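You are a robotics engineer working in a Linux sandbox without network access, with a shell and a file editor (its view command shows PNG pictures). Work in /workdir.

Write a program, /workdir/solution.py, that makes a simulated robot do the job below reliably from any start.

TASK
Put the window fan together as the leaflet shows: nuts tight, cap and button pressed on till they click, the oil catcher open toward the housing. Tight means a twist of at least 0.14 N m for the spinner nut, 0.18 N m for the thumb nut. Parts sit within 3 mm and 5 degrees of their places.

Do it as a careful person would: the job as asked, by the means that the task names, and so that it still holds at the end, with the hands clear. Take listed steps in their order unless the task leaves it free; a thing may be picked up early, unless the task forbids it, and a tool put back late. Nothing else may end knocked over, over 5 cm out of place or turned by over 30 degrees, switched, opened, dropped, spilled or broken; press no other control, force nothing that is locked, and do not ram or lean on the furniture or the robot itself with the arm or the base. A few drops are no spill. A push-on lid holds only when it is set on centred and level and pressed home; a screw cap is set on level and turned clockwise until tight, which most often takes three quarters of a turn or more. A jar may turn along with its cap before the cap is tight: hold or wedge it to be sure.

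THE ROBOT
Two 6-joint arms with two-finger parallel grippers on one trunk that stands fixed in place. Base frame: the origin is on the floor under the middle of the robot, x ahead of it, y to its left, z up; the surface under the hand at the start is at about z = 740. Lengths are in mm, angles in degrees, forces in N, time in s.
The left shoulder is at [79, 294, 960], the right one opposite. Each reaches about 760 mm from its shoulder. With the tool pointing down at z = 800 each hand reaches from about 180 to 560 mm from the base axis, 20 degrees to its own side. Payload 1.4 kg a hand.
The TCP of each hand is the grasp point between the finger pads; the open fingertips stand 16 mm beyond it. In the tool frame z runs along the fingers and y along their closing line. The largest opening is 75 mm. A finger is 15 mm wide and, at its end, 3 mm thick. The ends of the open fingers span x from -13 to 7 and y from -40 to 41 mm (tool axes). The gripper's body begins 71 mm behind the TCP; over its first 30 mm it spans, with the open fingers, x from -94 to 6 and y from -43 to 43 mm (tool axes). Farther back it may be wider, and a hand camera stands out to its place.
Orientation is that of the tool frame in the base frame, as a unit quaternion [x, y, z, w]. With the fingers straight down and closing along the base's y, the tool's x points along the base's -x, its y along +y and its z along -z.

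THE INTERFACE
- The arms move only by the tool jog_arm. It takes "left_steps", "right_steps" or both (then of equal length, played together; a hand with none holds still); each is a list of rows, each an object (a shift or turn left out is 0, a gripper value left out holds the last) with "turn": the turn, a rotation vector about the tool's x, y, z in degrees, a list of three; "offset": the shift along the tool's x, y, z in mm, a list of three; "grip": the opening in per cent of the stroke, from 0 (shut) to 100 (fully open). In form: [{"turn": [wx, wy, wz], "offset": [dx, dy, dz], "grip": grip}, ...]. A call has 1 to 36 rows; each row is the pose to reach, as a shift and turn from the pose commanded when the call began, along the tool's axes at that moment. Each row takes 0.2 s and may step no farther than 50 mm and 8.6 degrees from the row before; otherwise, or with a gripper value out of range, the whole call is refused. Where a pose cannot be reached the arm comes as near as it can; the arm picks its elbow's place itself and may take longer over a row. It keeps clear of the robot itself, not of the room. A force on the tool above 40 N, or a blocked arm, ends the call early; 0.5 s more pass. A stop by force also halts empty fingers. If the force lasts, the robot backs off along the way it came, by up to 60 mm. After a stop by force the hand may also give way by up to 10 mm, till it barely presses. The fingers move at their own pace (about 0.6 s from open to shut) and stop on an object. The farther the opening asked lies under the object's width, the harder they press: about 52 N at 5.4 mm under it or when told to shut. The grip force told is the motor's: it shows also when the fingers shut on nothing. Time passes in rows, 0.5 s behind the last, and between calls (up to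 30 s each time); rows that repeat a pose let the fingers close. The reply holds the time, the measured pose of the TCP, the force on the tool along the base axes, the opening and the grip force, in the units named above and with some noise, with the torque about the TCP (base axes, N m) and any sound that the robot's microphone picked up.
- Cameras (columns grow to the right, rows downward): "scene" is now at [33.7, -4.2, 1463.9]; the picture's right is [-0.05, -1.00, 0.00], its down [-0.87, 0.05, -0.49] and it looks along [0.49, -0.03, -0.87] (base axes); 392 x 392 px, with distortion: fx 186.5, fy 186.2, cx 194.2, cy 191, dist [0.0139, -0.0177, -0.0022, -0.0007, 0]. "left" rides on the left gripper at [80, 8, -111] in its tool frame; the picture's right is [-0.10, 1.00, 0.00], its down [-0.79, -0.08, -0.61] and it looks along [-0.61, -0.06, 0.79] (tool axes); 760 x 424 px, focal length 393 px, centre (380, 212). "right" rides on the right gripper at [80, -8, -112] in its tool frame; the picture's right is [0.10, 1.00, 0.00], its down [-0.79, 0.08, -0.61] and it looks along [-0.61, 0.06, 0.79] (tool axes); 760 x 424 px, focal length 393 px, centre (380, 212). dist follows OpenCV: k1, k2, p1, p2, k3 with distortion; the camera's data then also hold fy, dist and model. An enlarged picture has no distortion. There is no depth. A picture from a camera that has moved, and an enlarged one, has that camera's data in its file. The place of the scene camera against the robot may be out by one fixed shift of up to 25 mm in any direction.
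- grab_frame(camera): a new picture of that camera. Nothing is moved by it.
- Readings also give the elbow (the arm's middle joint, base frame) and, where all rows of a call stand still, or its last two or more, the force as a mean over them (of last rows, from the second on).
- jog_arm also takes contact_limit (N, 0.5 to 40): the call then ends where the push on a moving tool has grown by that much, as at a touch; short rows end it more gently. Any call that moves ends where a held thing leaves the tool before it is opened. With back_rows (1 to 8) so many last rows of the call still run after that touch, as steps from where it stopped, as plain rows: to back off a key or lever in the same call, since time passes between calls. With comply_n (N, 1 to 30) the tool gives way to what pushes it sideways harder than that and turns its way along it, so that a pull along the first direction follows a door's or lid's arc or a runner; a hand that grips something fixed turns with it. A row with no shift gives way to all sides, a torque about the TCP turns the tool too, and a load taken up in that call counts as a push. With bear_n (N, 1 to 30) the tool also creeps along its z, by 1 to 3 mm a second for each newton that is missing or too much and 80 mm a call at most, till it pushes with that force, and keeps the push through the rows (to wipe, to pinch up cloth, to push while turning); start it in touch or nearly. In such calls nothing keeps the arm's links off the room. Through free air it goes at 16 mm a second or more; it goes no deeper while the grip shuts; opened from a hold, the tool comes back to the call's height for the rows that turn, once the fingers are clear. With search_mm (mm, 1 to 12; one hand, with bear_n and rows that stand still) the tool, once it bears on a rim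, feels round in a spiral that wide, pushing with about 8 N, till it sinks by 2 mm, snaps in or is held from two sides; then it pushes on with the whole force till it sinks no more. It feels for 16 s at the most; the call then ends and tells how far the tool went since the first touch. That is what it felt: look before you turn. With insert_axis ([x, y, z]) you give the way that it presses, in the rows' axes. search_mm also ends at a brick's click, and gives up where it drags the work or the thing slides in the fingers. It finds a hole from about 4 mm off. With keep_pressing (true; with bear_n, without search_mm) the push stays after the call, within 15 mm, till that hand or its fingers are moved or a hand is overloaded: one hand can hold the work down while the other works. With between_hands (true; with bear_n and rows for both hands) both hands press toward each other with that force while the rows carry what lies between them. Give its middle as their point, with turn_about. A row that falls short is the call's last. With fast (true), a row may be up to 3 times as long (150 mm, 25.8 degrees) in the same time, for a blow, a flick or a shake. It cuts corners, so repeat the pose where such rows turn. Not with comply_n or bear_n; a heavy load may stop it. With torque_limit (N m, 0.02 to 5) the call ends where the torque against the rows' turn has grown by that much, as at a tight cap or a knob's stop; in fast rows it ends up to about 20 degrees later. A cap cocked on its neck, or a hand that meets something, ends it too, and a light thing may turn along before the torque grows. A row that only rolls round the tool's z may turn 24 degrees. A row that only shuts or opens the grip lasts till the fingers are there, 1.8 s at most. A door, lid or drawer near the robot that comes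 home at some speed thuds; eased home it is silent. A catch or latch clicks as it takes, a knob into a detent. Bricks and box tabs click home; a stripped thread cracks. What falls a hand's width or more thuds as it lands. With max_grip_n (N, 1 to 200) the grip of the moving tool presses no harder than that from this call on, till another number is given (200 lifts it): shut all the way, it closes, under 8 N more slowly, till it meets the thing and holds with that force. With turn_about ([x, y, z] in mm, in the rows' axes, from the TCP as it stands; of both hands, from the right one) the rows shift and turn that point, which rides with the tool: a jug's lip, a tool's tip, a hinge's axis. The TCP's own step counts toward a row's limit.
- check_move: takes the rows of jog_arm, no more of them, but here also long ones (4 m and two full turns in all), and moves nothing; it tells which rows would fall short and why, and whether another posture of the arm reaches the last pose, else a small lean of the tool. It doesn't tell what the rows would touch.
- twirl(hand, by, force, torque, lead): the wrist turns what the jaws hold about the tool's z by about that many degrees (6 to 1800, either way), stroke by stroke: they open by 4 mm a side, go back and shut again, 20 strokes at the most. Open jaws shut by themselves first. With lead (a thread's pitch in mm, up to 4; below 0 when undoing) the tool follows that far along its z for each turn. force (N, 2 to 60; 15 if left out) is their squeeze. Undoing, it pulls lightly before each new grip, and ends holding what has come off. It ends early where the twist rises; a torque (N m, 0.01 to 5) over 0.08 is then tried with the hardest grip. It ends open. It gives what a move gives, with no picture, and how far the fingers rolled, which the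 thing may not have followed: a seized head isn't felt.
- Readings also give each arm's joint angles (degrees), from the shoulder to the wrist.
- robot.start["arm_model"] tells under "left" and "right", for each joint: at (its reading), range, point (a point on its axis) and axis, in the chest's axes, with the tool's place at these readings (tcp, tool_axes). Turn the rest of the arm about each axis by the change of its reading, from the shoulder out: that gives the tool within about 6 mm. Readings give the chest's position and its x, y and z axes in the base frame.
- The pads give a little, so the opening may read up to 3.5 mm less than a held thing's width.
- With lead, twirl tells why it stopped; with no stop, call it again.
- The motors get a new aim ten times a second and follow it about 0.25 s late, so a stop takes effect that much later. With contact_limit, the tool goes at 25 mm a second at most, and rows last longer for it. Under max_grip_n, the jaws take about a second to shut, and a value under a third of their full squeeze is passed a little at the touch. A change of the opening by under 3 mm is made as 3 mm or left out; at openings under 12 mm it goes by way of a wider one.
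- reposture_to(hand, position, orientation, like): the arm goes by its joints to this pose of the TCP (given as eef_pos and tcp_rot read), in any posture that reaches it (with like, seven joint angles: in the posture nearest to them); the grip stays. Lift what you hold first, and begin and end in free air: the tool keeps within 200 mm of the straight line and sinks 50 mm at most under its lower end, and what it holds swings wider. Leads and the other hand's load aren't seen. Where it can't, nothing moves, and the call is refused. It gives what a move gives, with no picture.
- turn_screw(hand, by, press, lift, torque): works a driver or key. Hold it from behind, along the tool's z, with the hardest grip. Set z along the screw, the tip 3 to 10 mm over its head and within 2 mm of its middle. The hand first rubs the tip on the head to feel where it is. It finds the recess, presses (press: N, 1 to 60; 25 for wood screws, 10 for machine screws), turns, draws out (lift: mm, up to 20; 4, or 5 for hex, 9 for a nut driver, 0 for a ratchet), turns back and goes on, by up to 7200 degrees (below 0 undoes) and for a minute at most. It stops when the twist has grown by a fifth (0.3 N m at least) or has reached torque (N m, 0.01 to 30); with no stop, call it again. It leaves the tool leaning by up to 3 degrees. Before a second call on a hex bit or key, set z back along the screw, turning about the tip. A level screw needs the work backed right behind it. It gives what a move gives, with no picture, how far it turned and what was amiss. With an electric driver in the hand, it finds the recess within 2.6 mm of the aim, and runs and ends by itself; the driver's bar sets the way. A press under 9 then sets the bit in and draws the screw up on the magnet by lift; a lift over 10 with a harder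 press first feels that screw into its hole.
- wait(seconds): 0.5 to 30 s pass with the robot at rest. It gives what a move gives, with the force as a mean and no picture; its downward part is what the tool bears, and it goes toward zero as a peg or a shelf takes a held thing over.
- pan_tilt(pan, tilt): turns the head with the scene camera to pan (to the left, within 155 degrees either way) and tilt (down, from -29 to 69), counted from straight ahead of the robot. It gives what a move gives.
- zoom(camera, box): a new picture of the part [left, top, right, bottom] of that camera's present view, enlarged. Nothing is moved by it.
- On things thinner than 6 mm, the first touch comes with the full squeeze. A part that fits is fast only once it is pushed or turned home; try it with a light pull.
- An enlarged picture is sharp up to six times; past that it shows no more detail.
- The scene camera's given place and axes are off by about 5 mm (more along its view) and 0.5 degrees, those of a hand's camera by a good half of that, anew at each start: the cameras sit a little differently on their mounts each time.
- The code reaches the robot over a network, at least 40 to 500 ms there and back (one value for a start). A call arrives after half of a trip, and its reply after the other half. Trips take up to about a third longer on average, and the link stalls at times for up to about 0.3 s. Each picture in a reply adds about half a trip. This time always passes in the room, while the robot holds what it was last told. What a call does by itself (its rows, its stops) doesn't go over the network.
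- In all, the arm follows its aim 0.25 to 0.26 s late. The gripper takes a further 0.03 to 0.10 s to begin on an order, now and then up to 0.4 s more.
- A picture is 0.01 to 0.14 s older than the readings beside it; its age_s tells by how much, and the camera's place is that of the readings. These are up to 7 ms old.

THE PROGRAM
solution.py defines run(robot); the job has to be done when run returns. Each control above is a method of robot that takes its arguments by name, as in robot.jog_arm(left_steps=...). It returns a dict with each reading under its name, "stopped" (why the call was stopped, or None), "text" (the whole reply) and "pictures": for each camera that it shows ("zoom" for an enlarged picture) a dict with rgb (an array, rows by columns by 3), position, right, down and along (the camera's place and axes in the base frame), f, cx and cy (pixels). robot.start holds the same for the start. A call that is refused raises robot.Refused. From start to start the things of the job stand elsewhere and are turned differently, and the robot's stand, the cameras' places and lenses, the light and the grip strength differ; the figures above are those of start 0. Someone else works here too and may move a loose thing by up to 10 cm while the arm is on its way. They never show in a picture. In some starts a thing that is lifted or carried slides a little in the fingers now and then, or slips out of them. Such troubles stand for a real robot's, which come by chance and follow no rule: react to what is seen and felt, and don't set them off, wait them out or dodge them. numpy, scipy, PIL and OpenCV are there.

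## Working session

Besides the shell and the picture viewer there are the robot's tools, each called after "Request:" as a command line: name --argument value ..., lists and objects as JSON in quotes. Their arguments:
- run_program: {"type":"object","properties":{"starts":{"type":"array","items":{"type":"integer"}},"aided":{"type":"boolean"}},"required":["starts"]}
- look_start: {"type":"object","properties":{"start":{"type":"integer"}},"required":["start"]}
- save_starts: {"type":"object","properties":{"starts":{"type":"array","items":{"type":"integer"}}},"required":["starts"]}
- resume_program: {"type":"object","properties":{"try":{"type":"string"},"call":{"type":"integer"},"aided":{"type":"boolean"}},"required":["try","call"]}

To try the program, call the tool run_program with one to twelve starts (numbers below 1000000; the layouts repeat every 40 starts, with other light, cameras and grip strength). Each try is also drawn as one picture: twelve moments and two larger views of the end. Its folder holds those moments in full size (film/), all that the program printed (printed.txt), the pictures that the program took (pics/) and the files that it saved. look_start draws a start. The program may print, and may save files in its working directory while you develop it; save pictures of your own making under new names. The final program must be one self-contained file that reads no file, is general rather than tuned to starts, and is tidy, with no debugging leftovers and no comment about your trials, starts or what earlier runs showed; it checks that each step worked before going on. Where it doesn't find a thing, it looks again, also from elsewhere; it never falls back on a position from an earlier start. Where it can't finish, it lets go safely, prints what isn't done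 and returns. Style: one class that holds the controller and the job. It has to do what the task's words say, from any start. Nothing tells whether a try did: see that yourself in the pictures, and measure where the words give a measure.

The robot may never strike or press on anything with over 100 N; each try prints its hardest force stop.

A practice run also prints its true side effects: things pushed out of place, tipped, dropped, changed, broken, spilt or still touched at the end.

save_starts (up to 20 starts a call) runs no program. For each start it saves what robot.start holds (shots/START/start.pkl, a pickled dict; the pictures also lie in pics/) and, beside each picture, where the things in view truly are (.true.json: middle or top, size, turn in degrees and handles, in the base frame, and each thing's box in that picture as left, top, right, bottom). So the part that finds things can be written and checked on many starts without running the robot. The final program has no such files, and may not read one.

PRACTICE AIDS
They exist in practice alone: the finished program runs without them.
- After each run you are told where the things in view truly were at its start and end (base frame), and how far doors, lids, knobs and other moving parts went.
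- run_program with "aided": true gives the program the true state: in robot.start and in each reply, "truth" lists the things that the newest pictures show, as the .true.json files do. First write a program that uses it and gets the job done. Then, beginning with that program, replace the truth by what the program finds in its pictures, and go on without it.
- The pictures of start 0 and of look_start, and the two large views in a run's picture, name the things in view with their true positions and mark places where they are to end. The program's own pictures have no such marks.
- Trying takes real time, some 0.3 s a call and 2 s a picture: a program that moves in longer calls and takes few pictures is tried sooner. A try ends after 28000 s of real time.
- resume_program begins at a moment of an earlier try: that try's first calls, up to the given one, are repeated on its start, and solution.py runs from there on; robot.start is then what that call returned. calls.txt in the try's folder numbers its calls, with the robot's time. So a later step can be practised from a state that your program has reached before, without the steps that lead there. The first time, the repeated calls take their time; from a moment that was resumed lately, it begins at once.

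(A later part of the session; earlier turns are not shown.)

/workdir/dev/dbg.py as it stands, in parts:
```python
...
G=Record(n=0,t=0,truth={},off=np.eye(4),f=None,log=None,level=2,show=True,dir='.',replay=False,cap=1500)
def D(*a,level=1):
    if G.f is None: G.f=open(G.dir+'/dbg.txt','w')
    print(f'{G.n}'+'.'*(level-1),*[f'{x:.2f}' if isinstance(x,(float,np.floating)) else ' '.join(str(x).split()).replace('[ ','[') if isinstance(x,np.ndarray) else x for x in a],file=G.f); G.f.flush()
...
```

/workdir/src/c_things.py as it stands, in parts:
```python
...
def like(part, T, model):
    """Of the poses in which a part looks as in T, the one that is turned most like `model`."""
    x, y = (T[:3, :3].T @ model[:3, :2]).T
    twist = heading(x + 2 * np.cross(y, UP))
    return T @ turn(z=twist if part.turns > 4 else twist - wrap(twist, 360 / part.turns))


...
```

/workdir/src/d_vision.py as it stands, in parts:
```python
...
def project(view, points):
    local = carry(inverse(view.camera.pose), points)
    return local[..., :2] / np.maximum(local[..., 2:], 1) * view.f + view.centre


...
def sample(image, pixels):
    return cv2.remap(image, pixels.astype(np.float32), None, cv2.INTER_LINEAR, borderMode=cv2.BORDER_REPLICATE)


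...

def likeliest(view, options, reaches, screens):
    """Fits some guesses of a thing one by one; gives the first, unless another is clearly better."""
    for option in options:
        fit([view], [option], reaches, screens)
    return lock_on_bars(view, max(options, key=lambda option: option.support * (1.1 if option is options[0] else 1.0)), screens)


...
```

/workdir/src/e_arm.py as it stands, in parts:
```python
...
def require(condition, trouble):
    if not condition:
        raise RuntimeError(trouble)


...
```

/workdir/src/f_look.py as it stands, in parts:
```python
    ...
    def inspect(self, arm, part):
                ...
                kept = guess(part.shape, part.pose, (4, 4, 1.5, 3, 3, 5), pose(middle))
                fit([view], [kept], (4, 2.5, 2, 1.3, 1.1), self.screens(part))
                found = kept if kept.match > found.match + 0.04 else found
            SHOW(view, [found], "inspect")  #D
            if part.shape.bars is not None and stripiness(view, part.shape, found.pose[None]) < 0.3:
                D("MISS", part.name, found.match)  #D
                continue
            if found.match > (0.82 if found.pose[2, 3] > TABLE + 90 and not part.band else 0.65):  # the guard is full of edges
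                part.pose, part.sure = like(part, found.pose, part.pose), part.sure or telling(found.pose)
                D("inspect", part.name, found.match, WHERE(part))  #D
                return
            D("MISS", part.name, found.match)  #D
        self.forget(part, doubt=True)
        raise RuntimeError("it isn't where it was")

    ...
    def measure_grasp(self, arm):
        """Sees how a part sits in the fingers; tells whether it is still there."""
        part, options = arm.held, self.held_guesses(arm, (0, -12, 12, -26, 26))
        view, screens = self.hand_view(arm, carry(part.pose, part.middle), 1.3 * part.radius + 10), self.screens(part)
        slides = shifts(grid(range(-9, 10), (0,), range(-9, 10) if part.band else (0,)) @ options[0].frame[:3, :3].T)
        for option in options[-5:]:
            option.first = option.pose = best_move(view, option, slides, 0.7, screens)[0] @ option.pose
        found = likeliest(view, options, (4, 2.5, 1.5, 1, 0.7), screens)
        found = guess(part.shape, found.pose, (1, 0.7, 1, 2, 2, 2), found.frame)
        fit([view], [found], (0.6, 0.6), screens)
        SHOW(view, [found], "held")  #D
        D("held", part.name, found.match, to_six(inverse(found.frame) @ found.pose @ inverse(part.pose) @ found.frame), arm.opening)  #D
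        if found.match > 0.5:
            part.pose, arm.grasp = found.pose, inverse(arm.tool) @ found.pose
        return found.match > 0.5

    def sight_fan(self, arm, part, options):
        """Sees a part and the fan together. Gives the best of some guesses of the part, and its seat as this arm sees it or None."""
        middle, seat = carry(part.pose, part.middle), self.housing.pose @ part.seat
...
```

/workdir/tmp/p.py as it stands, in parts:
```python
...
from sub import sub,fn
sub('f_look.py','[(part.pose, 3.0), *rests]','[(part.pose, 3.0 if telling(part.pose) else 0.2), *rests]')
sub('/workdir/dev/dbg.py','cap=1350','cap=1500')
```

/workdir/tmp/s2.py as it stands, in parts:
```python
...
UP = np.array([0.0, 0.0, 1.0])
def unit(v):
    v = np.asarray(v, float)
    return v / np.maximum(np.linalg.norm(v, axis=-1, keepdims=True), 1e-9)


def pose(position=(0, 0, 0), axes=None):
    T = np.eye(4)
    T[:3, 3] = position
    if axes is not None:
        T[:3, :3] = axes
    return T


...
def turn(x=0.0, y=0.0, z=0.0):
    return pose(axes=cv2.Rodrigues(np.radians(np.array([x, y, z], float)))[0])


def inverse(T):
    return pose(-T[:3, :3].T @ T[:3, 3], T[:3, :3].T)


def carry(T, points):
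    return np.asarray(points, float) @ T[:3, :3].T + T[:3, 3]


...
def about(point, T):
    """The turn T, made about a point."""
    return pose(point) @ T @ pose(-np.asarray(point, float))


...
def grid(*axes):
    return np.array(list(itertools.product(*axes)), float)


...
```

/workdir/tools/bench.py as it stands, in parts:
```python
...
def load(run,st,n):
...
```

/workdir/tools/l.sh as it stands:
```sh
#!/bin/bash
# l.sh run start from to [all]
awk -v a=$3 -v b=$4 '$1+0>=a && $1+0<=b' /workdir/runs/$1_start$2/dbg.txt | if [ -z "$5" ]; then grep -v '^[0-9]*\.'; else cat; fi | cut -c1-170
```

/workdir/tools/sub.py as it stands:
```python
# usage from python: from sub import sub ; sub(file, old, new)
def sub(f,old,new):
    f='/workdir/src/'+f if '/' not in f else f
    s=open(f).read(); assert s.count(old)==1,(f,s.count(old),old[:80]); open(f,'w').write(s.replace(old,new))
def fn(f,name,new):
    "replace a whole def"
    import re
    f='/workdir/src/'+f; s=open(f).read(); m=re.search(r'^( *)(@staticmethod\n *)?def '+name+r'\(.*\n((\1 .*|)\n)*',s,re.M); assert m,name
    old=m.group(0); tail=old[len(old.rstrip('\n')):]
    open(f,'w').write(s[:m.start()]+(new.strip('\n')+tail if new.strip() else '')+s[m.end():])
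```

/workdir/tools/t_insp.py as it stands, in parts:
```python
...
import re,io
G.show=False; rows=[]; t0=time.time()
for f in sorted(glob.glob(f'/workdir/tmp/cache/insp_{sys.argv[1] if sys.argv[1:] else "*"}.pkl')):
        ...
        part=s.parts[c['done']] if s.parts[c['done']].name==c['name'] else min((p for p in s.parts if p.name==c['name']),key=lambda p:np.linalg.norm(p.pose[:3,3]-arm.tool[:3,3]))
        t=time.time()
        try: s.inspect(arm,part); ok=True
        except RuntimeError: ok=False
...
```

View /workdir/tmp/m.png

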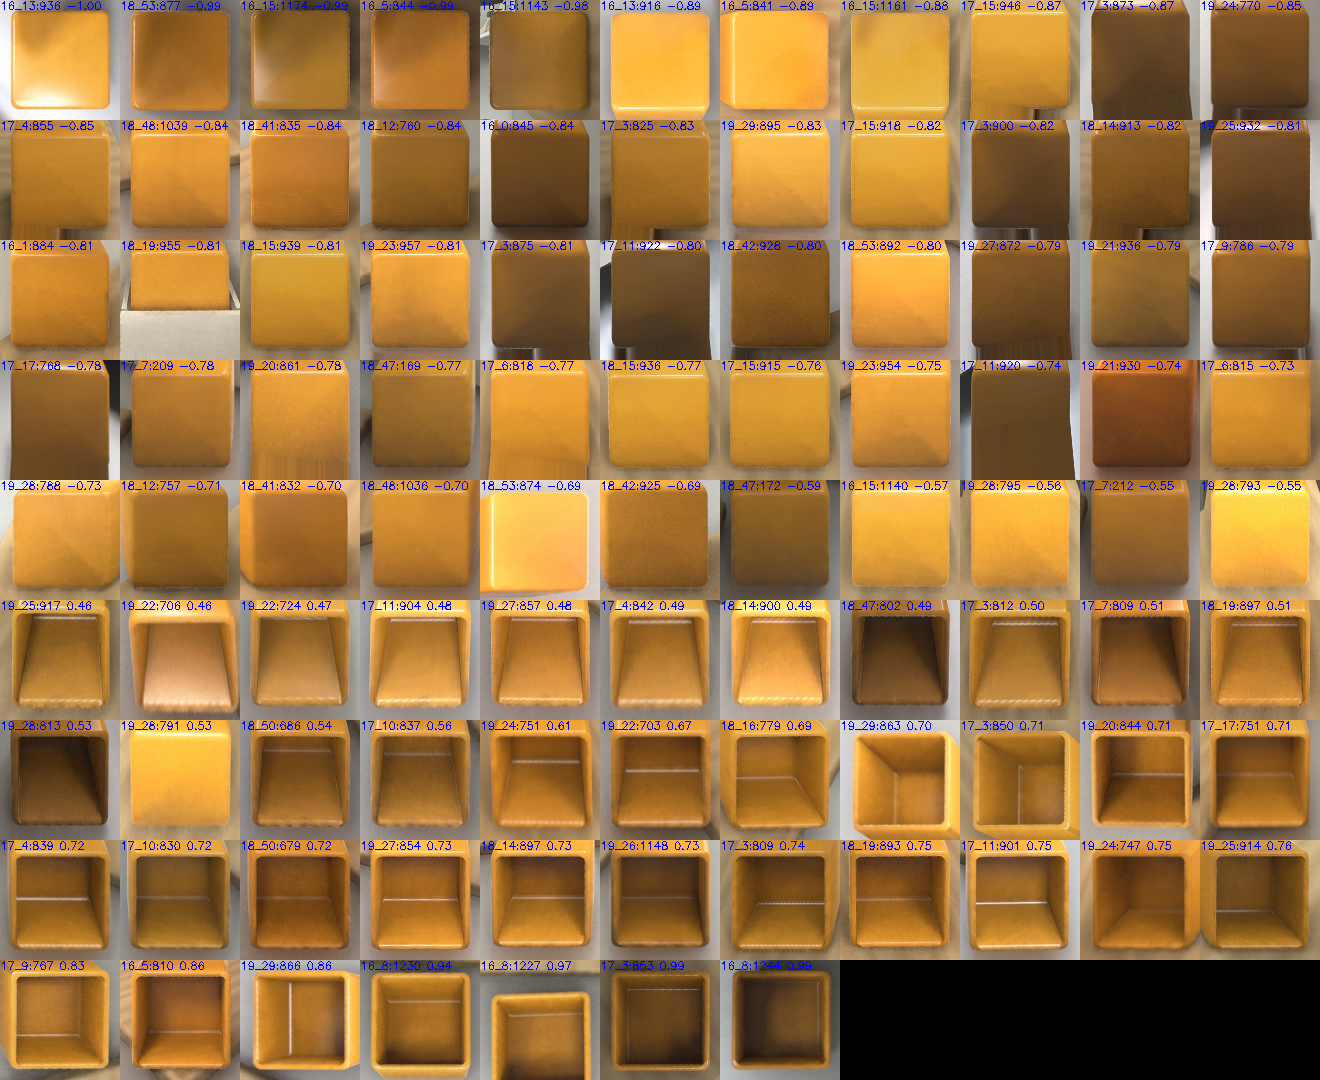

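```bash
cd /workdir/tools; python3 - <<'E'
import pickle,numpy as np,cv2
np.set_printoptions(precision=1,suppress=True,linewidth=200)
R=[r for r in pickle.load(open('/workdir/tmp/open.pkl','rb')) if abs(r[1])>0.45]
for h in (17,19,21):
 for s1,s2 in((1,4),(1.5,5),(2,4)):
  for name,f in (('std',np.std),('p70',lambda x:np.percentile(abs(x),70))):
    v=[]
    for tag,cos,im in R:
        L=np.log(im[60-2*h:60+2*h,60-2*h:60+2*h].mean(2)+5); d=cv2.GaussianBlur(L,(0,0),s1)-cv2.GaussianBlur(L,(0,0),s2)
        v.append((1000*f(d),cos>0 and tag!='19_28:791',tag))
    c=sorted(x for x in v if not x[1])[-3:]; o=sorted(x for x in v if x[1])[:3]
    print(h,s1,s2,name,'closed',[(round(float(x[0]),1),x[2]) for x in c],'open',[(round(float(x[0]),1),x[2]) for x in o])
E
```

```text
17 1 4 std closed [(9.4, '16_15:1174'), (10.0, '18_42:928'), (56.9, '18_19:955')] open [(12.4, '17_11:904'), (13.8, '19_27:857'), (14.1, '19_22:724')]
17 1 4 p70 closed [(8.8, '18_42:925'), (10.1, '18_42:928'), (15.4, '18_19:955')] open [(8.7, '19_22:724'), (9.4, '19_27:857'), (9.6, '17_11:904')]
17 1.5 5 std closed [(10.4, '16_13:936'), (11.1, '16_15:1174'), (57.0, '18_19:955')] open [(13.8, '17_11:904'), (14.7, '19_27:857'), (15.1, '19_22:724')]
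17 1.5 5 p70 closed [(8.3, '19_21:936'), (8.4, '18_53:877'), (20.4, '18_19:955')] open [(9.7, '19_27:857'), (10.3, '19_22:724'), (10.6, '17_11:904')]
17 2 4 std closed [(6.0, '16_13:936'), (6.5, '16_15:1174'), (34.9, '18_19:955')] open [(8.3, '17_11:904'), (8.8, '19_27:857'), (8.8, '19_22:724')]
17 2 4 p70 closed [(4.9, '18_53:877'), (5.0, '19_21:936'), (12.3, '18_19:955')] open [(5.7, '19_27:857'), (5.9, '19_22:724'), (6.4, '17_11:904')]
19 1 4 std closed [(9.7, '18_53:877'), (10.3, '18_42:928'), (54.0, '18_19:955')] open [(16.7, '17_11:904'), (18.6, '19_27:857'), (19.1, '19_22:724')]
19 1 4 p70 closed [(9.0, '18_42:925'), (10.3, '18_42:928'), (12.1, '18_19:955')] open [(10.1, '19_22:724'), (10.9, '17_11:904'), (11.3, '19_27:857')]
19 1.5 5 std closed [(10.8, '16_13:936'), (11.7, '16_15:1174'), (54.1, '18_19:955')] open [(18.3, '17_11:904'), (19.8, '19_22:724'), (20.2, '19_27:857')]
19 1.5 5 p70 closed [(8.4, '16_13:936'), (8.9, '18_53:877'), (16.4, '18_19:955')] open [(12.1, '19_22:724'), (12.2, '17_11:904'), (12.5, '19_27:857')]
19 2 4 std closed [(6.3, '18_53:877'), (6.7, '16_15:1174'), (33.1, '18_19:955')] open [(10.9, '17_11:904'), (11.8, '19_22:724'), (12.0, '19_27:857')]
19 2 4 p70 closed [(4.8, '16_13:936'), (5.2, '18_53:877'), (9.4, '18_19:955')] open [(7.1, '19_22:724'), (7.3, '17_11:904'), (7.4, '19_27:857')]
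21 1 4 std closed [(11.0, '18_53:877'), (11.1, '16_15:1174'), (51.9, '18_19:955')] open [(23.0, '19_24:747'), (31.2, '17_17:751'), (31.9, '18_16:779')]
21 1 4 p70 closed [(9.0, '18_42:925'), (10.4, '18_42:928'), (10.6, '18_19:955')] open [(19.2, '19_24:747'), (20.1, '19_22:724'), (20.8, '17_17:751')]
21 1.5 5 std closed [(12.7, '18_53:877'), (12.7, '16_15:1174'), (51.9, '18_19:955')] open [(26.1, '19_24:747'), (32.0, '18_16:779'), (33.4, '17_3:850')]
21 1.5 5 p70 closed [(8.9, '16_13:936'), (9.7, '18_53:877'), (13.0, '18_19:955')] open [(22.7, '19_22:724'), (22.7, '17_17:751'), (23.8, '19_24:747')]
21 2 4 std closed [(7.4, '18_53:877'), (7.4, '16_15:1174'), (31.8, '18_19:955')] open [(15.3, '19_24:747'), (19.2, '18_16:779'), (20.1, '17_3:850')]
21 2 4 p70 closed [(5.1, '16_13:936'), (5.7, '18_53:877'), (7.0, '18_19:955')] open [(13.1, '19_22:724'), (13.6, '19_24:747'), (14.2, '17_17:751')]
```

```bash
cd /workdir; python3 - <<'E'
import sys; sys.path.insert(0,'/workdir/tools')
from sub import *
sub('d_vision.py','''def likeliest(''','''def back_to_front(view, T):
    """Whether a pose of the catcher has it the wrong way round: its back is smooth, its open side shows edges."""
    facing, steps = unit(carry(inverse(T), view.camera.pose[:3, 3]) - 13 * UP)[2], np.arange(-21, 21, 0.5)
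    pixels = project(view, carry(T, grid(steps, steps, (26 * (facing > 0),))))
    face = np.log(5 + sample(view.rgb, pixels.reshape(len(steps), -1, 2)).mean(2))
    roughness = np.percentile(np.abs(cv2.GaussianBlur(face, (0, 0), 2) - cv2.GaussianBlur(face, (0, 0), 4)), 70)
    D("  rough", facing, 1000 * roughness, level=2)  #D
    return facing > 0.4 and roughness < 0.008 or facing < -0.4 and roughness > 0.013


def likeliest(''')
sub('f_look.py','''                part.pose, part.sure = like(part, found.pose''','''                if part.turns == 4 and back_to_front(view, found.pose):
                    found.pose = found.pose @ about(part.middle, turn(y=180))
                part.pose, part.sure = like(part, found.pose''')
sub('f_look.py','''        if found.match > 0.5:
            part.pose, arm.grasp = found.pose, inverse(arm.tool) @ found.pose
''','''        if found.match > 0.5:
            backward = part.turns == 4 and back_to_front(view, found.pose)
            part.pose = found.pose @ about(part.middle, turn(y=180 * backward))
            arm.grasp = inverse(arm.tool) @ part.pose
            require(not backward, "it is held the wrong way round")
''')
sub('/workdir/tools/t_insp.py',"        t=time.time()\n","        part.sure=0<n-prev.get((f,c['name']),-99)<12; prev[f,c['name']]=n; t=time.time()\n")
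sub('/workdir/tools/t_insp.py',"rows=[];","rows=[]; prev={};")
E
sed -n '/def inspect/,/def held_guesses/p' src/f_look.py; cd tools; cat > t_rough.py <<'E'
from bench import *
import io,re
G.show=False
for d in sorted(glob.glob('/workdir/runs/'+sys.argv[1]+'*')):
    run,st=d.split('/')[-1].split('_start')
    for l in open(d+'/dbg.txt'):
        if ' held oil' in l:
            s=load(run,st,int(l.split()[0])); G.f=io.StringIO()
            try: s.measure_grasp([a for a in s.arms if a.held][0])
            except RuntimeError: print('FLIP',end=' ')
            print(st,re.findall('rough (.*)',G.f.getvalue()),end='; ')
E
(python3 t_rough.py 018 > ../tmp/a.txt & python3 t_rough.py 019 > ../tmp/b.txt & wait); cat ../tmp/a.txt ../tmp/b.txt
```

```text
    def inspect(self, arm, part):
        """Looks closely at a lying part with a hand's camera, and a little wider if it doesn't show."""
        middle = carry(part.pose, part.middle)
        sight = unit(middle - (arm.tool @ true_mount(arm.hand, arm.errors))[:3, 3])

        def telling(T):
            """The catcher's open side can't be told from its back at a glancing angle."""
            return part.turns != 4 or abs(T[:3, 2] @ sight) > 0.45

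        for reach in (8, 24):
            view = self.hand_view(arm, middle, reach + (37 if part.name == "fan wheel" else 1.5 * part.radius + 6))
            if part.band:
                found = self.locate(view, part, [(move @ part.pose, 3.0) for move in flat_moves(reach, reach)], reach / 2, 9)
                found = lock_on_bars(view, found, self.screens(part))
            else:
                tipped = [(about(middle, turn(*tilt)) @ part.pose, 10.0) for tilt in circle(18, 0, 6)]
                rests = [rest for rest in (*tipped, *self.rests(part, middle, self.chart.eye)) if telling(rest[0])]
                found = self.locate(view, part, [(part.pose, 3.0 if telling(part.pose) else 0.2), *rests], reach, 60)
            free = guess(part.shape, found.pose, (5, 5, 5, 10, 10, 10), pose(carry(found.pose, part.middle)))
            fit([view], [free], (3, 2, 2, 1.3, 1.1 * (1.5 if part.band else 1)), self.screens(part))
            D("  free", found.support, free.support, free.step.round(1), level=2)  #D
            found = free if free.support > 1.08 * found.support and telling(free.pose) else found
            if part.sure and not part.band:
                kept = guess(part.shape, part.pose, (4, 4, 1.5, 3, 3, 5), pose(middle))
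                fit([view], [kept], (4, 2.5, 2, 1.3, 1.1), self.screens(part))
                found = kept if kept.match > found.match + 0.04 else found
            SHOW(view, [found], "inspect")  #D
            if part.shape.bars is not None and stripiness(view, part.shape, found.pose[None]) < 0.3:
                D("MISS", part.name, found.match)  #D
                continue
            if found.match > (0.82 if found.pose[2, 3] > TABLE + 90 and not part.band else 0.65):  # the guard is full of edges
                if part.turns == 4 and back_to_front(view, found.pose):
                    found.pose = found.pose @ about(part.middle, turn(y=180))
                part.pose, part.sure = like(part, found.pose, part.pose), part.sure or telling(found.pose)
                D("inspect", part.name, found.match, WHERE(part))  #D
                return
            D("MISS", part.name, found.match)  #D
        self.forget(part, doubt=True)
        raise RuntimeError("it isn't where it was")

    @staticmethod
    def held_guesses(arm, tilts=()):
12 ['-0.81 2.68']; 14 ['0.60 24.89']; 14 ['-0.80 3.39']; 15 ['-0.88 1.95']; 16 ['0.49 22.16']; 16 ['0.40 8.71']; 19 ['0.63 22.24']; 19 ['0.42 9.79']; 19 ['-0.90 3.39']; 41 ['-0.88 3.15']; 42 ['-0.80 3.85']; 47 ['-0.69 2.40']; 47 ['0.57 18.37']; 48 ['-0.81 3.00']; 50 ['0.65 18.39']; 53 ['-0.99 7.34']; 53 ['-0.89 1.63']; 20 ['0.19 21.56']; 20 ['-0.89 2.76']; 21 ['-0.79 4.48']; 22 ['0.61 31.60']; 22 ['0.59 19.56']; 23 ['-0.88 3.15']; 24 ['0.78 32.41']; 24 ['-0.89 3.14']; 25 ['0.61 23.68']; 25 ['-0.88 3.45']; 26 ['0.08 3.33']; 27 ['0.55 22.48']; 27 ['-0.90 4.37']; 28 ['-0.64 2.38']; 28 ['0.64 20.56']; 29 ['0.79 26.28']; 29 ['0.16 21.51']; 29 ['-0.89 1.66']; 
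```

```bash
cd /workdir/tools; (OMP_NUM_THREADS=1 timeout 560 python3 t_insp.py '01[69]*' > ../tmp/a.txt & OMP_NUM_THREADS=1 timeout 560 python3 t_insp.py '01[78]*' > ../tmp/b.txt & wait); cat ../tmp/a.txt ../tmp/b.txt | grep -E '^0' | sed -E 's#(OK|FAIL) .*// (inspect|MISS)#\1#' | cut -c1-140
```

```text
016_0:219 FAIL fan wheel 0.54
016_0:663 OK thumb nut 0.97 [ 384.4 -247.8 753.5] tilt 45 dir 178 yaw -180.0 | err [-1.2 -0.6 1.5] tilt 46 yaw -101.0
016_1:152 OK grease ring 0.93 [676.7 272.7 777.7] tilt 1 dir -118 yaw -0.0 | err [4.9 0.7 1.7] tilt 0 yaw -90.0
016_1:285 OK spinner nut 0.90 [ 402.4 -241.4 758.3] tilt 32 dir 131 yaw 119.3 | err [ 0.8 -2.4 -0.7] tilt 31 yaw 111.0
016_1:687 OK thumb nut 0.99 [ 390.2 -413.8 755.5] tilt 90 dir -172 yaw -166.7 | err [-1.4 1.2 2.5] tilt 90 yaw -82.0
016_1:884 OK oil catcher 0.91 [484.3 370.2 777.6] tilt 92 dir 45 yaw -44.6 | err [4.5 3.2 2.6] tilt 0 yaw -45.0
016_13:571 OK thumb nut 0.95 [ 450.1 -227.2 752.1] tilt 41 dir 104 yaw 119.5 | err [ 0.6 -0.4 0.1] tilt 41 yaw -152.0
016_2:229 OK red washer 0.96 [676.2 232.6 761.5] tilt 0 dir -109 yaw -0.0 | err [4.6 1.3 1.5] tilt 0 yaw -90.0
016_2:542 OK fan guard 0.84 [ 625.4 -366.7 780.2] tilt 0 dir 110 yaw 132.5 | err [ 9.7 -6. 0.2] tilt 0 yaw 133.0
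016_2:557 FAIL fan guard 0.64
016_2:581 OK fan guard 0.90 [ 595. -353. 780.] tilt 0 dir 94 yaw 127.8 | err [ 4.4 -5.3 -0. ] tilt 0 yaw 128.0
016_2:837 OK thumb nut 0.98 [ 389. -126.6 753.7] tilt 46 dir 180 yaw -180.0 | err [1.4 2.2 1.7] tilt 47 yaw -80.0
016_5:334 OK spinner nut 0.91 [ 470.9 -277.3 757.2] tilt 30 dir 89 yaw 120.2 | err [ 1.6 -2.6 -1.8] tilt 30 yaw -103.0
016_5:336 OK spinner nut 0.92 [ 471. -277.6 757.6] tilt 30 dir 88 yaw 121.5 | err [ 1.7 -2.9 -1.4] tilt 30 yaw -103.0
016_5:338 OK spinner nut 0.85 [ 469.3 -276.7 757.9] tilt 29 dir 82 yaw 120.6 | err [ 0.1 -2.1 -1.1] tilt 30 yaw -103.0
016_5:817 FAIL oil catcher 0.62
016_5:821 OK oil catcher 0.67 [407.9 342.4 776.6] tilt 86 dir 126 yaw 72.5 | err [1.1 2.9 1.6] tilt 0 yaw 34.0
016_8:264 OK fan wheel 1.00 [439.6 212.4 760.5] tilt 5 dir 176 yaw 2.0 | err [-0.2 5.1 1.5] tilt 5 yaw -145.0
016_8:1007 OK guard cap 0.93 [ 562.6 -514.9 752.4] tilt 27 dir -79 yaw -90.0 | err [-1.2 -1.5 -0.6] tilt 27 yaw -10.0
016_8:1127 OK guard cap 0.87 [ 564.6 -519.1 752.6] tilt 26 dir -78 yaw -89.7 | err [ 1.8 -3.7 -0.4] tilt 25 yaw -9.0
016_8:1199 FAIL oil catcher 0.62
016_8:1227 OK oil catcher 0.78 [450.4 370.1 754.9] tilt 4 dir 91 yaw 78.1 | err [14.1 -0.2 1.9] tilt 90 yaw -102.0
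016_8:1230 OK oil catcher 0.84 [440. 373.1 755. ] tilt 2 dir 176 yaw 77.5 | err [3.7 2.8 2. ] tilt 90 yaw -102.0
016_8:1244 OK oil catcher 0.84 [410.8 359.4 756.2] tilt 4 dir 145 yaw -0.9 | err [2.4 3.2 3.2] tilt 90 yaw 179.0
019_21:153 OK brass spacer 0.69 [448.4 13.3 749.6] tilt 110 dir -90 yaw -89.5
019_21:156 OK brass spacer 0.70 [433.1 15.6 750. ] tilt 115 dir -90 yaw -89.8
019_21:177 OK brass spacer 0.73 [457. 18.4 749.6] tilt 121 dir -77 yaw -87.1
019_21:205 OK brass spacer 0.66 [454.8 22.5 750.6] tilt 119 dir -91 yaw -89.6
019_22:152 OK grease ring 0.76 [720.6 270.8 775.7] tilt 5 dir 31 yaw -6.3
019_22:703 OK oil catcher 0.79 [393.6 284.5 771. ] tilt 97 dir 131 yaw 42.5
019_22:706 OK oil catcher 0.79 [395.2 280.7 765.8] tilt 96 dir 129 yaw 39.9
019_24:751 OK oil catcher 0.77 [544.7 299.9 774.3] tilt 89 dir -152 yaw 118.3
019_25:523 OK fan guard 0.79 [ 668.8 -534.7 779.4] tilt 5 dir -54 yaw 159.5
019_26:762 FAIL fan guard 0.67
019_26:766 FAIL fan guard 0.71
019_26:1148 OK oil catcher 0.76 [395.3 180.6 765.5] tilt 88 dir -122 yaw 147.8
019_27:242 FAIL fan wheel 0.57
019_28:179 FAIL fan wheel 0.40
019_29:212 FAIL fan wheel 0.36
019_29:863 OK oil catcher 0.79 [488.1 476.5 754.8] tilt 1 dir -147 yaw 155.7
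017_10:800 OK guard cap 0.93 [ 413.5 -566.2 756. ] tilt 30 dir -89 yaw -90.1 | err [ 3.3 -0.7 2. ] tilt 30 yaw -4.0
017_11:193 OK brass spacer 0.99 [565.6 251.1 757.6] tilt 1 dir -147 yaw -0.0 | err [4.8 1.6 1.6] tilt 0 yaw 66.0
017_11:901 OK oil catcher 0.93 [432.3 332.3 767.5] tilt 90 dir 164 yaw 73.6 | err [5.8 3.2 2.5] tilt 0 yaw 72.0
017_11:904 OK oil catcher 0.84 [432.1 331.9 765.3] tilt 91 dir 163 yaw 73.3 | err [5.6 2.9 0.3] tilt 0 yaw 72.0
017_15:150 OK speed button 0.81 [ 558.2 -228.1 751.9] tilt 90 dir 88 yaw 23.4 | err [ 0.2 -0.9 -0.1] tilt 90 yaw 178.0
017_15:154 OK speed button 0.96 [ 558.8 -227.8 752.3] tilt 91 dir 88 yaw 80.1 | err [ 0.8 -0.6 0.3] tilt 90 yaw 178.0
017_15:981 OK speed button 0.96 [ 346.1 -419.9 754. ] tilt 90 dir -136 yaw -51.3 | err [ 0.2 -2.8 2. ] tilt 90 yaw -46.0
017_15:998 OK speed button 0.91 [ 346.3 -419.6 753.8] tilt 90 dir -136 yaw -54.5 | err [ 0.4 -2.4 1.8] tilt 90 yaw -46.0
017_15:1015 OK speed button 0.92 [ 346.3 -419.7 754.1] tilt 90 dir -136 yaw -49.2 | err [ 0.3 -2.6 2.1] tilt 90 yaw -46.0
017_15:1041 FAIL speed button 0.60
017_15:1068 FAIL speed button 0.60
017_15:1073 FAIL speed button 0.58
017_15:1076 FAIL speed button 0.73
017_15:1081 FAIL speed button 0.76
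017_15:1085 FAIL speed button 0.63
017_15:1092 FAIL speed button 0.69
017_15:1095 FAIL speed button 0.62
017_15:1098 FAIL speed button 0.73
017_17:751 OK oil catcher 0.79 [455.8 392.2 771.8] tilt 97 dir 139 yaw 47.2 | err [1.9 2.3 0.8] tilt 15 yaw 47.0
017_17:800 OK speed button 0.94 [ 380. -343.4 752.3] tilt 89 dir -180 yaw -18.1 | err [ 0.9 -1.5 0.3] tilt 89 yaw 92.0
017_17:802 OK speed button 0.95 [ 381. -343.7 752. ] tilt 89 dir -179 yaw -0.3 | err [ 1.9 -1.8 0. ] tilt 89 yaw 92.0
017_3:139 FAIL brass spacer 0.02
017_3:850 OK oil catcher 0.77 [444.8 211. 764. ] tilt 1 dir 158 yaw 131.4 | err [-0.3 2. 1. ] tilt 90 yaw -138.0
017_7:190 OK spinner nut 0.88 [ 422.6 -242.2 758.2] tilt 30 dir 89 yaw 117.8 | err [-0.9 -0.1 -0.8] tilt 29 yaw -11.0
017_7:192 OK spinner nut 0.87 [ 422.2 -242.4 757.3] tilt 29 dir 88 yaw 120.1 | err [-1.3 -0.3 -1.7] tilt 29 yaw -11.0
017_7:194 OK spinner nut 0.86 [ 422.3 -242.3 757.7] tilt 29 dir 83 yaw 120.9 | err [-1.1 -0.2 -1.3] tilt 29 yaw -11.0
017_7:612 OK thumb nut 0.99 [ 387.5 -457.1 756.5] tilt 90 dir -177 yaw 159.4 | err [-2.3 -0.9 3.5] tilt 90 yaw -86.0
017_9:167 OK grease ring 0.89 [668.5 221.4 777.6] tilt 1 dir -119 yaw -0.0 | err [5.2 1.1 1.6] tilt 0 yaw 172.0
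017_9:255 OK red washer 0.96 [674.1 39.2 760.3] tilt 0 dir -104 yaw -0.0 | err [ 5. -1.1 0.3] tilt 0 yaw -90.0
017_9:445 OK thumb nut 0.93 [ 414.3 -577.5 753.4] tilt 42 dir -91 yaw -90.0 | err [-1.6 -1.5 1.4] tilt 42 yaw 35.0
017_9:770 OK oil catcher 0.90 [353.4 208.6 752.8] tilt 1 dir 179 yaw -74.9 | err [ 5.1 0.9 -0.2] tilt 90 yaw -75.0
018_12:139 OK brass spacer 1.00 [312.4 295. 746.6] tilt 1 dir -126 yaw -0.0 | err [4.2 3.4 0.6] tilt 0 yaw 21.0
018_12:724 OK guard cap 0.94 [ 420.1 -518.2 755. ] tilt 26 dir -87 yaw -119.7 | err [-0.5 0.1 2. ] tilt 25 yaw -111.0
018_15:148 OK speed button 0.85 [ 555.9 -228.2 751.8] tilt 90 dir 88 yaw 163.0 | err [ 0.5 -0.5 -0.2] tilt 90 yaw 178.0
018_15:152 OK speed button 0.98 [ 556. -226. 752.] tilt 90 dir 89 yaw 159.6 | err [ 0.6 1.7 -0. ] tilt 90 yaw 178.0
018_15:546 OK fan guard 0.78 [ 670.9 -483.1 778.2] tilt 5 dir -52 yaw 86.8 | err [ 1.5 -0.4 -0.8] tilt 5 yaw -93.0
018_15:970 OK speed button 0.92 [ 315.8 -414.1 752.7] tilt 89 dir -135 yaw -43.7 | err [ 1.4 -2.4 -0.3] tilt 90 yaw -46.0
018_15:972 OK speed button 0.97 [ 315.9 -414.7 753. ] tilt 90 dir -136 yaw -45.4 | err [ 1.5 -3. 0. ] tilt 90 yaw -46.0
018_18:409 OK fan guard 0.86 [ 635.4 -446.3 781.3] tilt 0 dir 109 yaw 132.1 | err [5.8 1.1 1.3] tilt 0 yaw 132.0
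018_18:493 OK thumb nut 0.95 [686.7 20.8 753.7] tilt 90 dir 180 yaw -0.0 | err [-0. 1.3 -0.3] tilt 90 yaw 90.0
018_18:684 OK thumb nut 0.95 [686.8 20.7 753.7] tilt 90 dir 180 yaw 0.5 | err [ 0.1 1.2 -0.3] tilt 90 yaw 90.0
018_18:700 OK thumb nut 0.96 [686.7 20.6 753.6] tilt 90 dir 180 yaw 0.1 | err [ 0. 1.1 -0.4] tilt 90 yaw 90.0
018_18:716 OK thumb nut 0.96 [687.1 20.5 754. ] tilt 90 dir 180 yaw 0.4 | err [0.4 1.1 0. ] tilt 90 yaw 90.0
018_18:758 OK thumb nut 0.95 [687.6 20.3 753.9] tilt 90 dir 180 yaw 0.3 | err [ 0.9 0.9 -0.1] tilt 90 yaw 90.0
018_18:774 OK thumb nut 0.95 [686.9 20.5 753.7] tilt 90 dir 180 yaw 1.3 | err [ 0.2 1. -0.3] tilt 90 yaw 90.0
018_19:687 OK thumb nut 0.97 [ 560.4 -410.6 759.1] tilt 0 dir 47 yaw 0.0 | err [ 3.7 -4. 1.1] tilt 0 yaw -82.0
018_19:914 OK oil catcher 0.67 [259.2 -31. 765.7] tilt 89 dir 132 yaw 41.8 | err [ 0. -1.6 0.7] tilt 0 yaw 44.0
018_19:916 OK oil catcher 0.77 [258.7 -31. 765.6] tilt 89 dir 132 yaw 42.6 | err [-0.5 -1.6 0.6] tilt 0 yaw 44.0
018_41:276 OK spinner nut 0.88 [ 406.8 -228.3 758.6] tilt 32 dir 129 yaw 150.1 | err [ 1. -1.7 -0.4] tilt 31 yaw 111.0
018_41:278 OK spinner nut 0.91 [ 406.8 -228.7 758. ] tilt 25 dir 130 yaw 148.9 | err [ 1. -2.1 -1. ] tilt 31 yaw 111.0
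018_41:623 OK thumb nut 0.98 [ 395.1 -402.2 755.3] tilt 90 dir -172 yaw -176.7 | err [-0.5 0.4 2.3] tilt 90 yaw -82.0
018_41:815 FAIL oil catcher 0.28
018_42:440 OK fan guard 0.85 [ 633.3 -362.4 780.3] tilt 0 dir 157 yaw 132.5 | err [ 4.7 -4.1 0.3] tilt 0 yaw 132.0
018_42:678 OK thumb nut 0.95 [ 400. -125.8 751.6] tilt 47 dir 179 yaw -180.0 | err [-0.3 0.8 -0.4] tilt 47 yaw -80.0
018_42:847 OK guard cap 1.00 [ 400.2 -247.2 754.1] tilt 27 dir 177 yaw -179.9 | err [-1.2 -2.6 0.1] tilt 27 yaw 69.0
018_42:853 OK guard cap 1.00 [ 401.7 -247. 754.4] tilt 26 dir 177 yaw -179.9 | err [ 0.3 -2.4 0.4] tilt 27 yaw 69.0
018_42:925 OK oil catcher 0.76 [492.5 485.8 769.1] tilt 90 dir 70 yaw -19.7 | err [ 6.9 6.3 -5.9] tilt 0 yaw -20.0
018_47:152 OK spinner nut 0.92 [ 410.2 -216.4 758.4] tilt 30 dir 90 yaw -96.9 | err [ 0.5 -0.1 -0.6] tilt 29 yaw -11.0
018_47:154 OK spinner nut 0.90 [ 409.1 -215.7 758.5] tilt 29 dir 90 yaw -96.8 | err [-0.5 0.6 -0.5] tilt 29 yaw -11.0
018_47:587 OK thumb nut 0.98 [ 376.3 -431.8 754.3] tilt 90 dir -176 yaw 150.6 | err [-0.2 -1.4 1.3] tilt 90 yaw -86.0
018_48:553 OK fan guard 0.75 [ 697.9 -330.2 778.9] tilt 0 dir 115 yaw 101.2 | err [ 1.6 -0.5 -1.1] tilt 0 yaw -79.0
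018_48:989 OK guard cap 0.91 [ 557.3 -531.3 753.6] tilt 27 dir -78 yaw -90.0 | err [ 3.1 -2. 0.6] tilt 26 yaw -9.0
018_50:648 OK guard cap 0.95 [ 413.3 -576.6 755.5] tilt 30 dir -88 yaw -90.1 | err [ 2.5 -1.6 1.5] tilt 30 yaw -4.0
018_53:137 OK thumb nut 0.93 [ 455.9 -220.7 752.5] tilt 41 dir 103 yaw 119.2 | err [-0.1 -0.4 0.5] tilt 41 yaw -152.0
```

```bash
cd /workdir; python3 - <<'E'
import sys; sys.path.insert(0,'/workdir/tools')
from sub import *
sub('d_vision.py',"facing > 0.4 and roughness < 0.008 or facing < -0.4 and","facing > 0.45 and roughness < 0.008 or facing < -0.45 and")
E
tools/l.sh 019 28 233 339 | cut -c1-120 | head -48; tools/l.sh 019 25 966 1042 | cut -c1-140; tools/l.sh 019 22 361 412 | cut -c1-120
```

```text
233  seat using 0.84 201 [-1. 0.3 0. -0. ] part 0.95 [-0.5 0.2 -0.3 0.4 -0.2 -0. ]
233  gap [-0. 0.5 0.2] 0.29 
233 DONE fan wheel  t 456.10
233 plan red washer 10.97 direct 10.97 pick 5.50 place 1.13 True
233   way left [0. 0. 6.] 55 [-17. 79. 42. 6. 3. -1.] [-43. 35. 114. -15. 32. 23.]
237 inspect red washer 0.99 [716.9 74.6 760.1] tilt 0 dir -142 yaw 0.0
241  gripped 24.40 [-0.5 0.6 1.8 -0.1 -0.6 0. ]
243 held red washer 1.00 [-0.85 0.18 -2.69 0.05 0.34 0.19] 24.40
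244 watch 0.95 [ 378.5 -106.3 804.5] tilt 0 dir 60 yaw 87.6
248  seat using 0.86 212 [-0.3 -1. -1.9 -0.2] part 1.00 [0.1 0. -0. 0. 0.2 0. ]
251  seat using 0.85 200 [-0.5 -1.2 -1.2 -0.2] part 0.98 [-0. 0.1 -0. 0. -0. -0. ]
254   lower 15.34 19.54 [2.2 0.2 19.5 0.2 -0.6 -0.1] 
255   lower 10.34 19.75 [5.7 1.1 19.7 0.5 -1.5 -0.1] 
257   jiggle 19.89 [5.1 -0.9 19.8 -0. -1.3 -0.6] 
261  seat using 0.84 197 [-1.5 -0.8 -0.8 -0.3] part 1.00 [0. -0. 0. -0. 0.1 0. ]
264   lower 17.96 19.17 [-0. -0.1 19.2 0.2 -0.1 0. ] 
265   lower 12.96 18.74 [0.2 -0. 18.7 0.2 -0.2 -0. ] 
267   jiggle 19.42 [2.2 1.5 19.4 0.4 -0.7 0. ] 
270  seat using 0.87 192 [-2. -1.6 -1. -0.3] part 0.77 [-4.9 0.1 -0.1 0. 0. -0.1]
273   lower 17.96 18.53 [0.3 1. 18.5 0.1 -0. 0. ] 
274   lower 12.96 14.07 [0.5 1.2 14.1 0.1 -0.1 0. ] 
275   lower 0.96 8.76 [1. 1.3 8.7 0.3 -0.6 0. ] 
276   lower -1.80 8.69 [1. 1.3 8.6 0.2 -0.6 0.1] 
278   jiggle 9.12 [1. 1.1 9.1 -0. -0.3 0.2] 
280   jiggle 9.49 [1.3 1. 9.5 -0.2 -0.2 0.2] 
282   jiggle 9.57 [1.3 0.9 9.5 -0.2 -0.2 0.1] 
284   jiggle 9.23 [1. 2.1 9.2 -0.1 -0.4 0.2] 
286   jiggle 9.34 [1.3 2.1 9.3 -0.1 -0.5 0.2] 
288   jiggle 9.32 [1.2 1.9 9.3 -0.3 -0.3 0.2] 
292  seat using 0.86 195 [-1.2 -1.4 -0.7 -0.3] part 1.00 [5. -0.1 0.1 -0. 0.3 0. ]
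295   lower 17.03 19.03 [0.6 -1. 19. 0.1 -0.1 -0.1] 
296   lower 12.03 19.15 [3.5 -0.3 19.1 0.3 -0.9 -0.2] 
298   jiggle 19.27 [3.7 0.2 19.2 0.4 -0.8 -0.1] 
302  seat using 0.87 199 [-0.3 -0.9 -0.9 -0.2] part 0.76 [-5. 0. -0.1 0. -0.3 -0. ]
308   lower 19.20 23.66 [2.9 0.8 23.6 0.2 -0.8 -0.2] 
309   lower 14.20 23.92 [5.7 1.7 23.8 0.4 -1.7 -0.2] 
311   jiggle 23.69 [4.9 0.5 23.6 0. -1.3 -0.5] 
314  seat using 0.88 180 [-0.4 -0.5 -1. -0.1] part 0.63 [-0. -0.1 -0. -0. -0. -0.1]
320   lower 18.38 23.58 [2.1 0.5 23.6 0.3 -0.7 -0. ] 
322   jiggle 23.48 [1. -0.7 23.5 0. -0.3 -0.3] 
324   jiggle 23.64 [-0.9 -2.1 23.6 -0.3 -0.1 -0.4] 
330  seat using 0.88 210 [-0.6 -1.1 -0.7 -0.2] part 1.00 [5. 0.1 0.2 0.1 0.3 0.1]
333   lower 18.05 15.65 [1.5 -0. 15.6 0.3 -0.6 -0.6] 
334   lower 6.05 5.02 [1.5 0.1 5. 0.2 -0.5 -0.6] 
339  seat using 0.76 195 [-0.9 -0.9 -1.2 -0.3] part 0.97 [-0.5 -4.4 -4.7 0.2 1.1 0. ]
339  gap [0. -0.2 0.9] 0.61 
339 DONE red washer  t 613.40
339 plan spinner nut 3.96 direct 3.96 pick 1.30 place 2.45 True
966  seat using 0.80 302 [1. 1.1 -0.8 -0.3] guard 0.74 375 [2.3 0.2 -0.9 0.3] part 0.87 [0.2 -0.2 -1.9 0.1 0.1 0.2]
966  gap [0.5 0.1 0.9] 0.47 
966 DONE oil catcher  t 1709.50
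966 plan speed button 4.34 direct 4.34 pick 1.25 place 2.83 True
966   way right [0. 0. 9.] 0 [-7. 51. 82. 51. 1. 80.] [34. 26. 119. 39. 0. -95.]
969 inspect speed button 0.96 [ 491.4 -334.8 760.6] tilt 0 dir 84 yaw 0.0
972  gripped 23.70 [0.7 -0.2 1.2 0.1 0.1 -0.2]
974 held speed button 0.89 [0.11 0.02 0.13 -0.02 0.13 0.01] 23.70
975 watch 0.86 [ 455.8 -141.7 804.5] tilt 0 dir 172 yaw -93.4
979  seat using 0.92 133 [0.7 -0.6 -0.5 -0.2] guard 0.94 114 [1.4 -0.4 -1.6 -0.3] part 0.85 [-0. -0. 0. 0.1 -0.1 -0.1]
982  seat using 0.90 80 [1. 0. 0.3 -0.2] guard 0.95 102 [1.7 -0.1 -0.7 -0.2] part 0.83 [0. 0. 0. 0. 0.1 -0. ]
988   lower 6.82 11.33 [-5.2 0.5 11.3 0. 1.2 0.1] 
989   lower 4.82 10.63 [-5.2 0.5 10.6 0. 1.2 0.1] 
991   jiggle 10.80 [-6.9 0.3 10.8 0.3 1.7 -0.2] 
997  seat using 0.92 78 [0.9 -0.2 -0.1 -0.2] guard 0.91 112 [1.8 -0.4 -0.9 -0.2] part 0.82 [-0. 0. 0. -0. 0. 0.]
1003   lower 7.76 11.31 [-1.2 0.5 11.3 0.1 0.4 -0.1] 
1004   lower 5 9.60 [-1.4 0.5 9.6 0.1 0.4 -0.1] 
1005   lower 3 9.30 [-1.2 0.5 9.3 0.1 0.4 -0.1] 
1007   jiggle 9.37 [-0.6 -0.1 9.4 -0. 0.4 -0.6] 
1009   jiggle 9.06 [-1. -0.1 9.1 -0. 0.4 -0.3] 
1011   jiggle 9.24 [-0.6 -0.5 9.2 -0.2 0.2 -0.3] 
1014  seat using 0.90 77 [0.6 -0.3 -0.1 -0.2] guard 0.91 111 [1.4 -0.5 -1.3 -0.1] part 0.80 [-0.1 0. 0. 0.1 -0. -0. ]
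1018   lower 9.08 10.90 [0.2 -0.4 10.9 -0.1 0.1 -0.1] 
1019   lower 5 10.80 [0.2 -0.4 10.8 -0.1 0.1 -0.1] 
1021   jiggle 10.68 [-2.4 0.9 10.7 0.2 0.7 0. ] 
1024  seat using 0.84 66 [0.1 0.4 -0.3 0. ] guard 0.90 104 [1.1 -0.3 -1.3 0.1] part 0.83 [-0. -0. 0. 0.1 -0.1 -0.1]
1030   lower 8.66 11.19 [0.8 0.2 11.2 -0.1 -0.1 -0.4] 
1031   lower 5 11.08 [0.8 0.2 11.1 -0.2 -0.1 -0.5] 
1033   jiggle 9.90 [-0.7 1.3 9.9 0.1 0.6 -0.4] 
1034   lower 3.58 8.74 [-0.4 2.2 8.7 0.4 0.3 -0.4] 
1035   lower 1.58 3.14 [-0.2 2.5 3.1 0.5 -0. -0.4] 
1036   press 8 [0.2 0.3 2.1 -0.2 -0. 0.1] [-1.2, 0.5, 7.2]
1037 TEXT ['heard: snap']
1037   press 16 [0. 0.9 3.6 -0.3 -0.1 0.4] [0.1, 0.2, 19.2]
1037   on -0.41 2.68 
1042  seat using 0.89 91 [0.2 0.2 0.4 -0.1] guard 0.94 105 [1. 0.1 -1.2 0. ] part 0.78 [-0.3 0.2 0.2 0.1 0.7 -0. ]
1042  gap [-0. 0.3 -0.3] 0.64 
1042 DONE speed button  t 1824.50
361  seat using 0.94 130 [-1.9 -0.1 0.2 0. ] part 0.90 [-1.4 -0. 0.9 -0.2 0.2 0. ]
361  gap [0.3 -0.1 0.7] 0.12 
361 DONE spinner nut  t 697.20
361 plan fan guard 8.74 direct 8.74 pick 5.03 place 1.18 True
361   way right [0. 0. 50.] 40 [-11. 70. 43. 28. 3. 10.] [44. 5. 132. 14. 26. 45.]
365 inspect fan guard 0.84 [ 706.2 -441. 778.3] tilt 0 dir 71 yaw 82.5
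369  gripped 38.40 [-0.3 -0.3 1.5 -0.1 -0.3 -0. ]
371 held fan guard 0.79 [-0.31 0.01 0.24 0.08 -0.01 0.03] 38.40
372 watch 0.96 [ 385.1 -103.3 804.5] tilt 0 dir 33 yaw 97.0
372 TIGHT travel -7.75 [19.04 0.4 ]
375  seat using 0.00 0 [-0. -0. 0. 0.] part 0.75 [-0. -0. 0. 0. -0. 0.]
377  seat using 0.00 0 [-0. -0. 0. 0.] part 0.77 [-0. 0. 0. 0.1 -0. 0. ]
383   lower 11.53 16.84 [0.9 -0.2 16.8 0. -0.2 0. ] 
385   jiggle 18.35 [3.7 -2.3 18.4 -0.4 -0.7 0.4] 
389  seat using 0.00 0 [-0. -0. 0. 0.] part 0.76 [0. -0. 0. -0. 0. -0.]
395   lower 10.49 15.65 [0.7 -1.4 15.6 -0.2 -0.2 -0. ] 
397   jiggle 16.34 [1. -1.8 16.3 -0.3 -0.1 0.1] 
399  seat using 0.00 0 [-0. -0. 0. 0.] part 0.76 [-0. 0. -0. -0.1 0. -0. ]
405   lower 12.54 16.01 [0.8 -1.6 16. -0.4 -0.3 -0.2] 
406   lower 7.54 11.82 [0.9 -2.2 11.8 -0.5 -0.3 -0.1] 
407   lower -1.80 2.13 [-0. -2.1 2.1 -0.5 -0.1 -0.2] 
408   lower -3.80 0.08 [0.1 -2.3 0.1 -0.6 -0.1 -0.2] 
412  seat using 0.75 24 [-0.3 0.2 -1.4 0.2] part 0.85 [-0.6 0.3 -1.3 -0.3 0.6 0.2]
412  gap [-1.1 0.8 -0.9] 0.19 
412 DONE fan guard  t 777.60
412 plan thumb nut 3.65 direct 3.65 pick 1.20 place 2.35 True
412   way right [0. 0. 9.] 0 [3. 51. 81. 48. -2. -82.] [34. 5. 126. 49. -2. -47.]
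```

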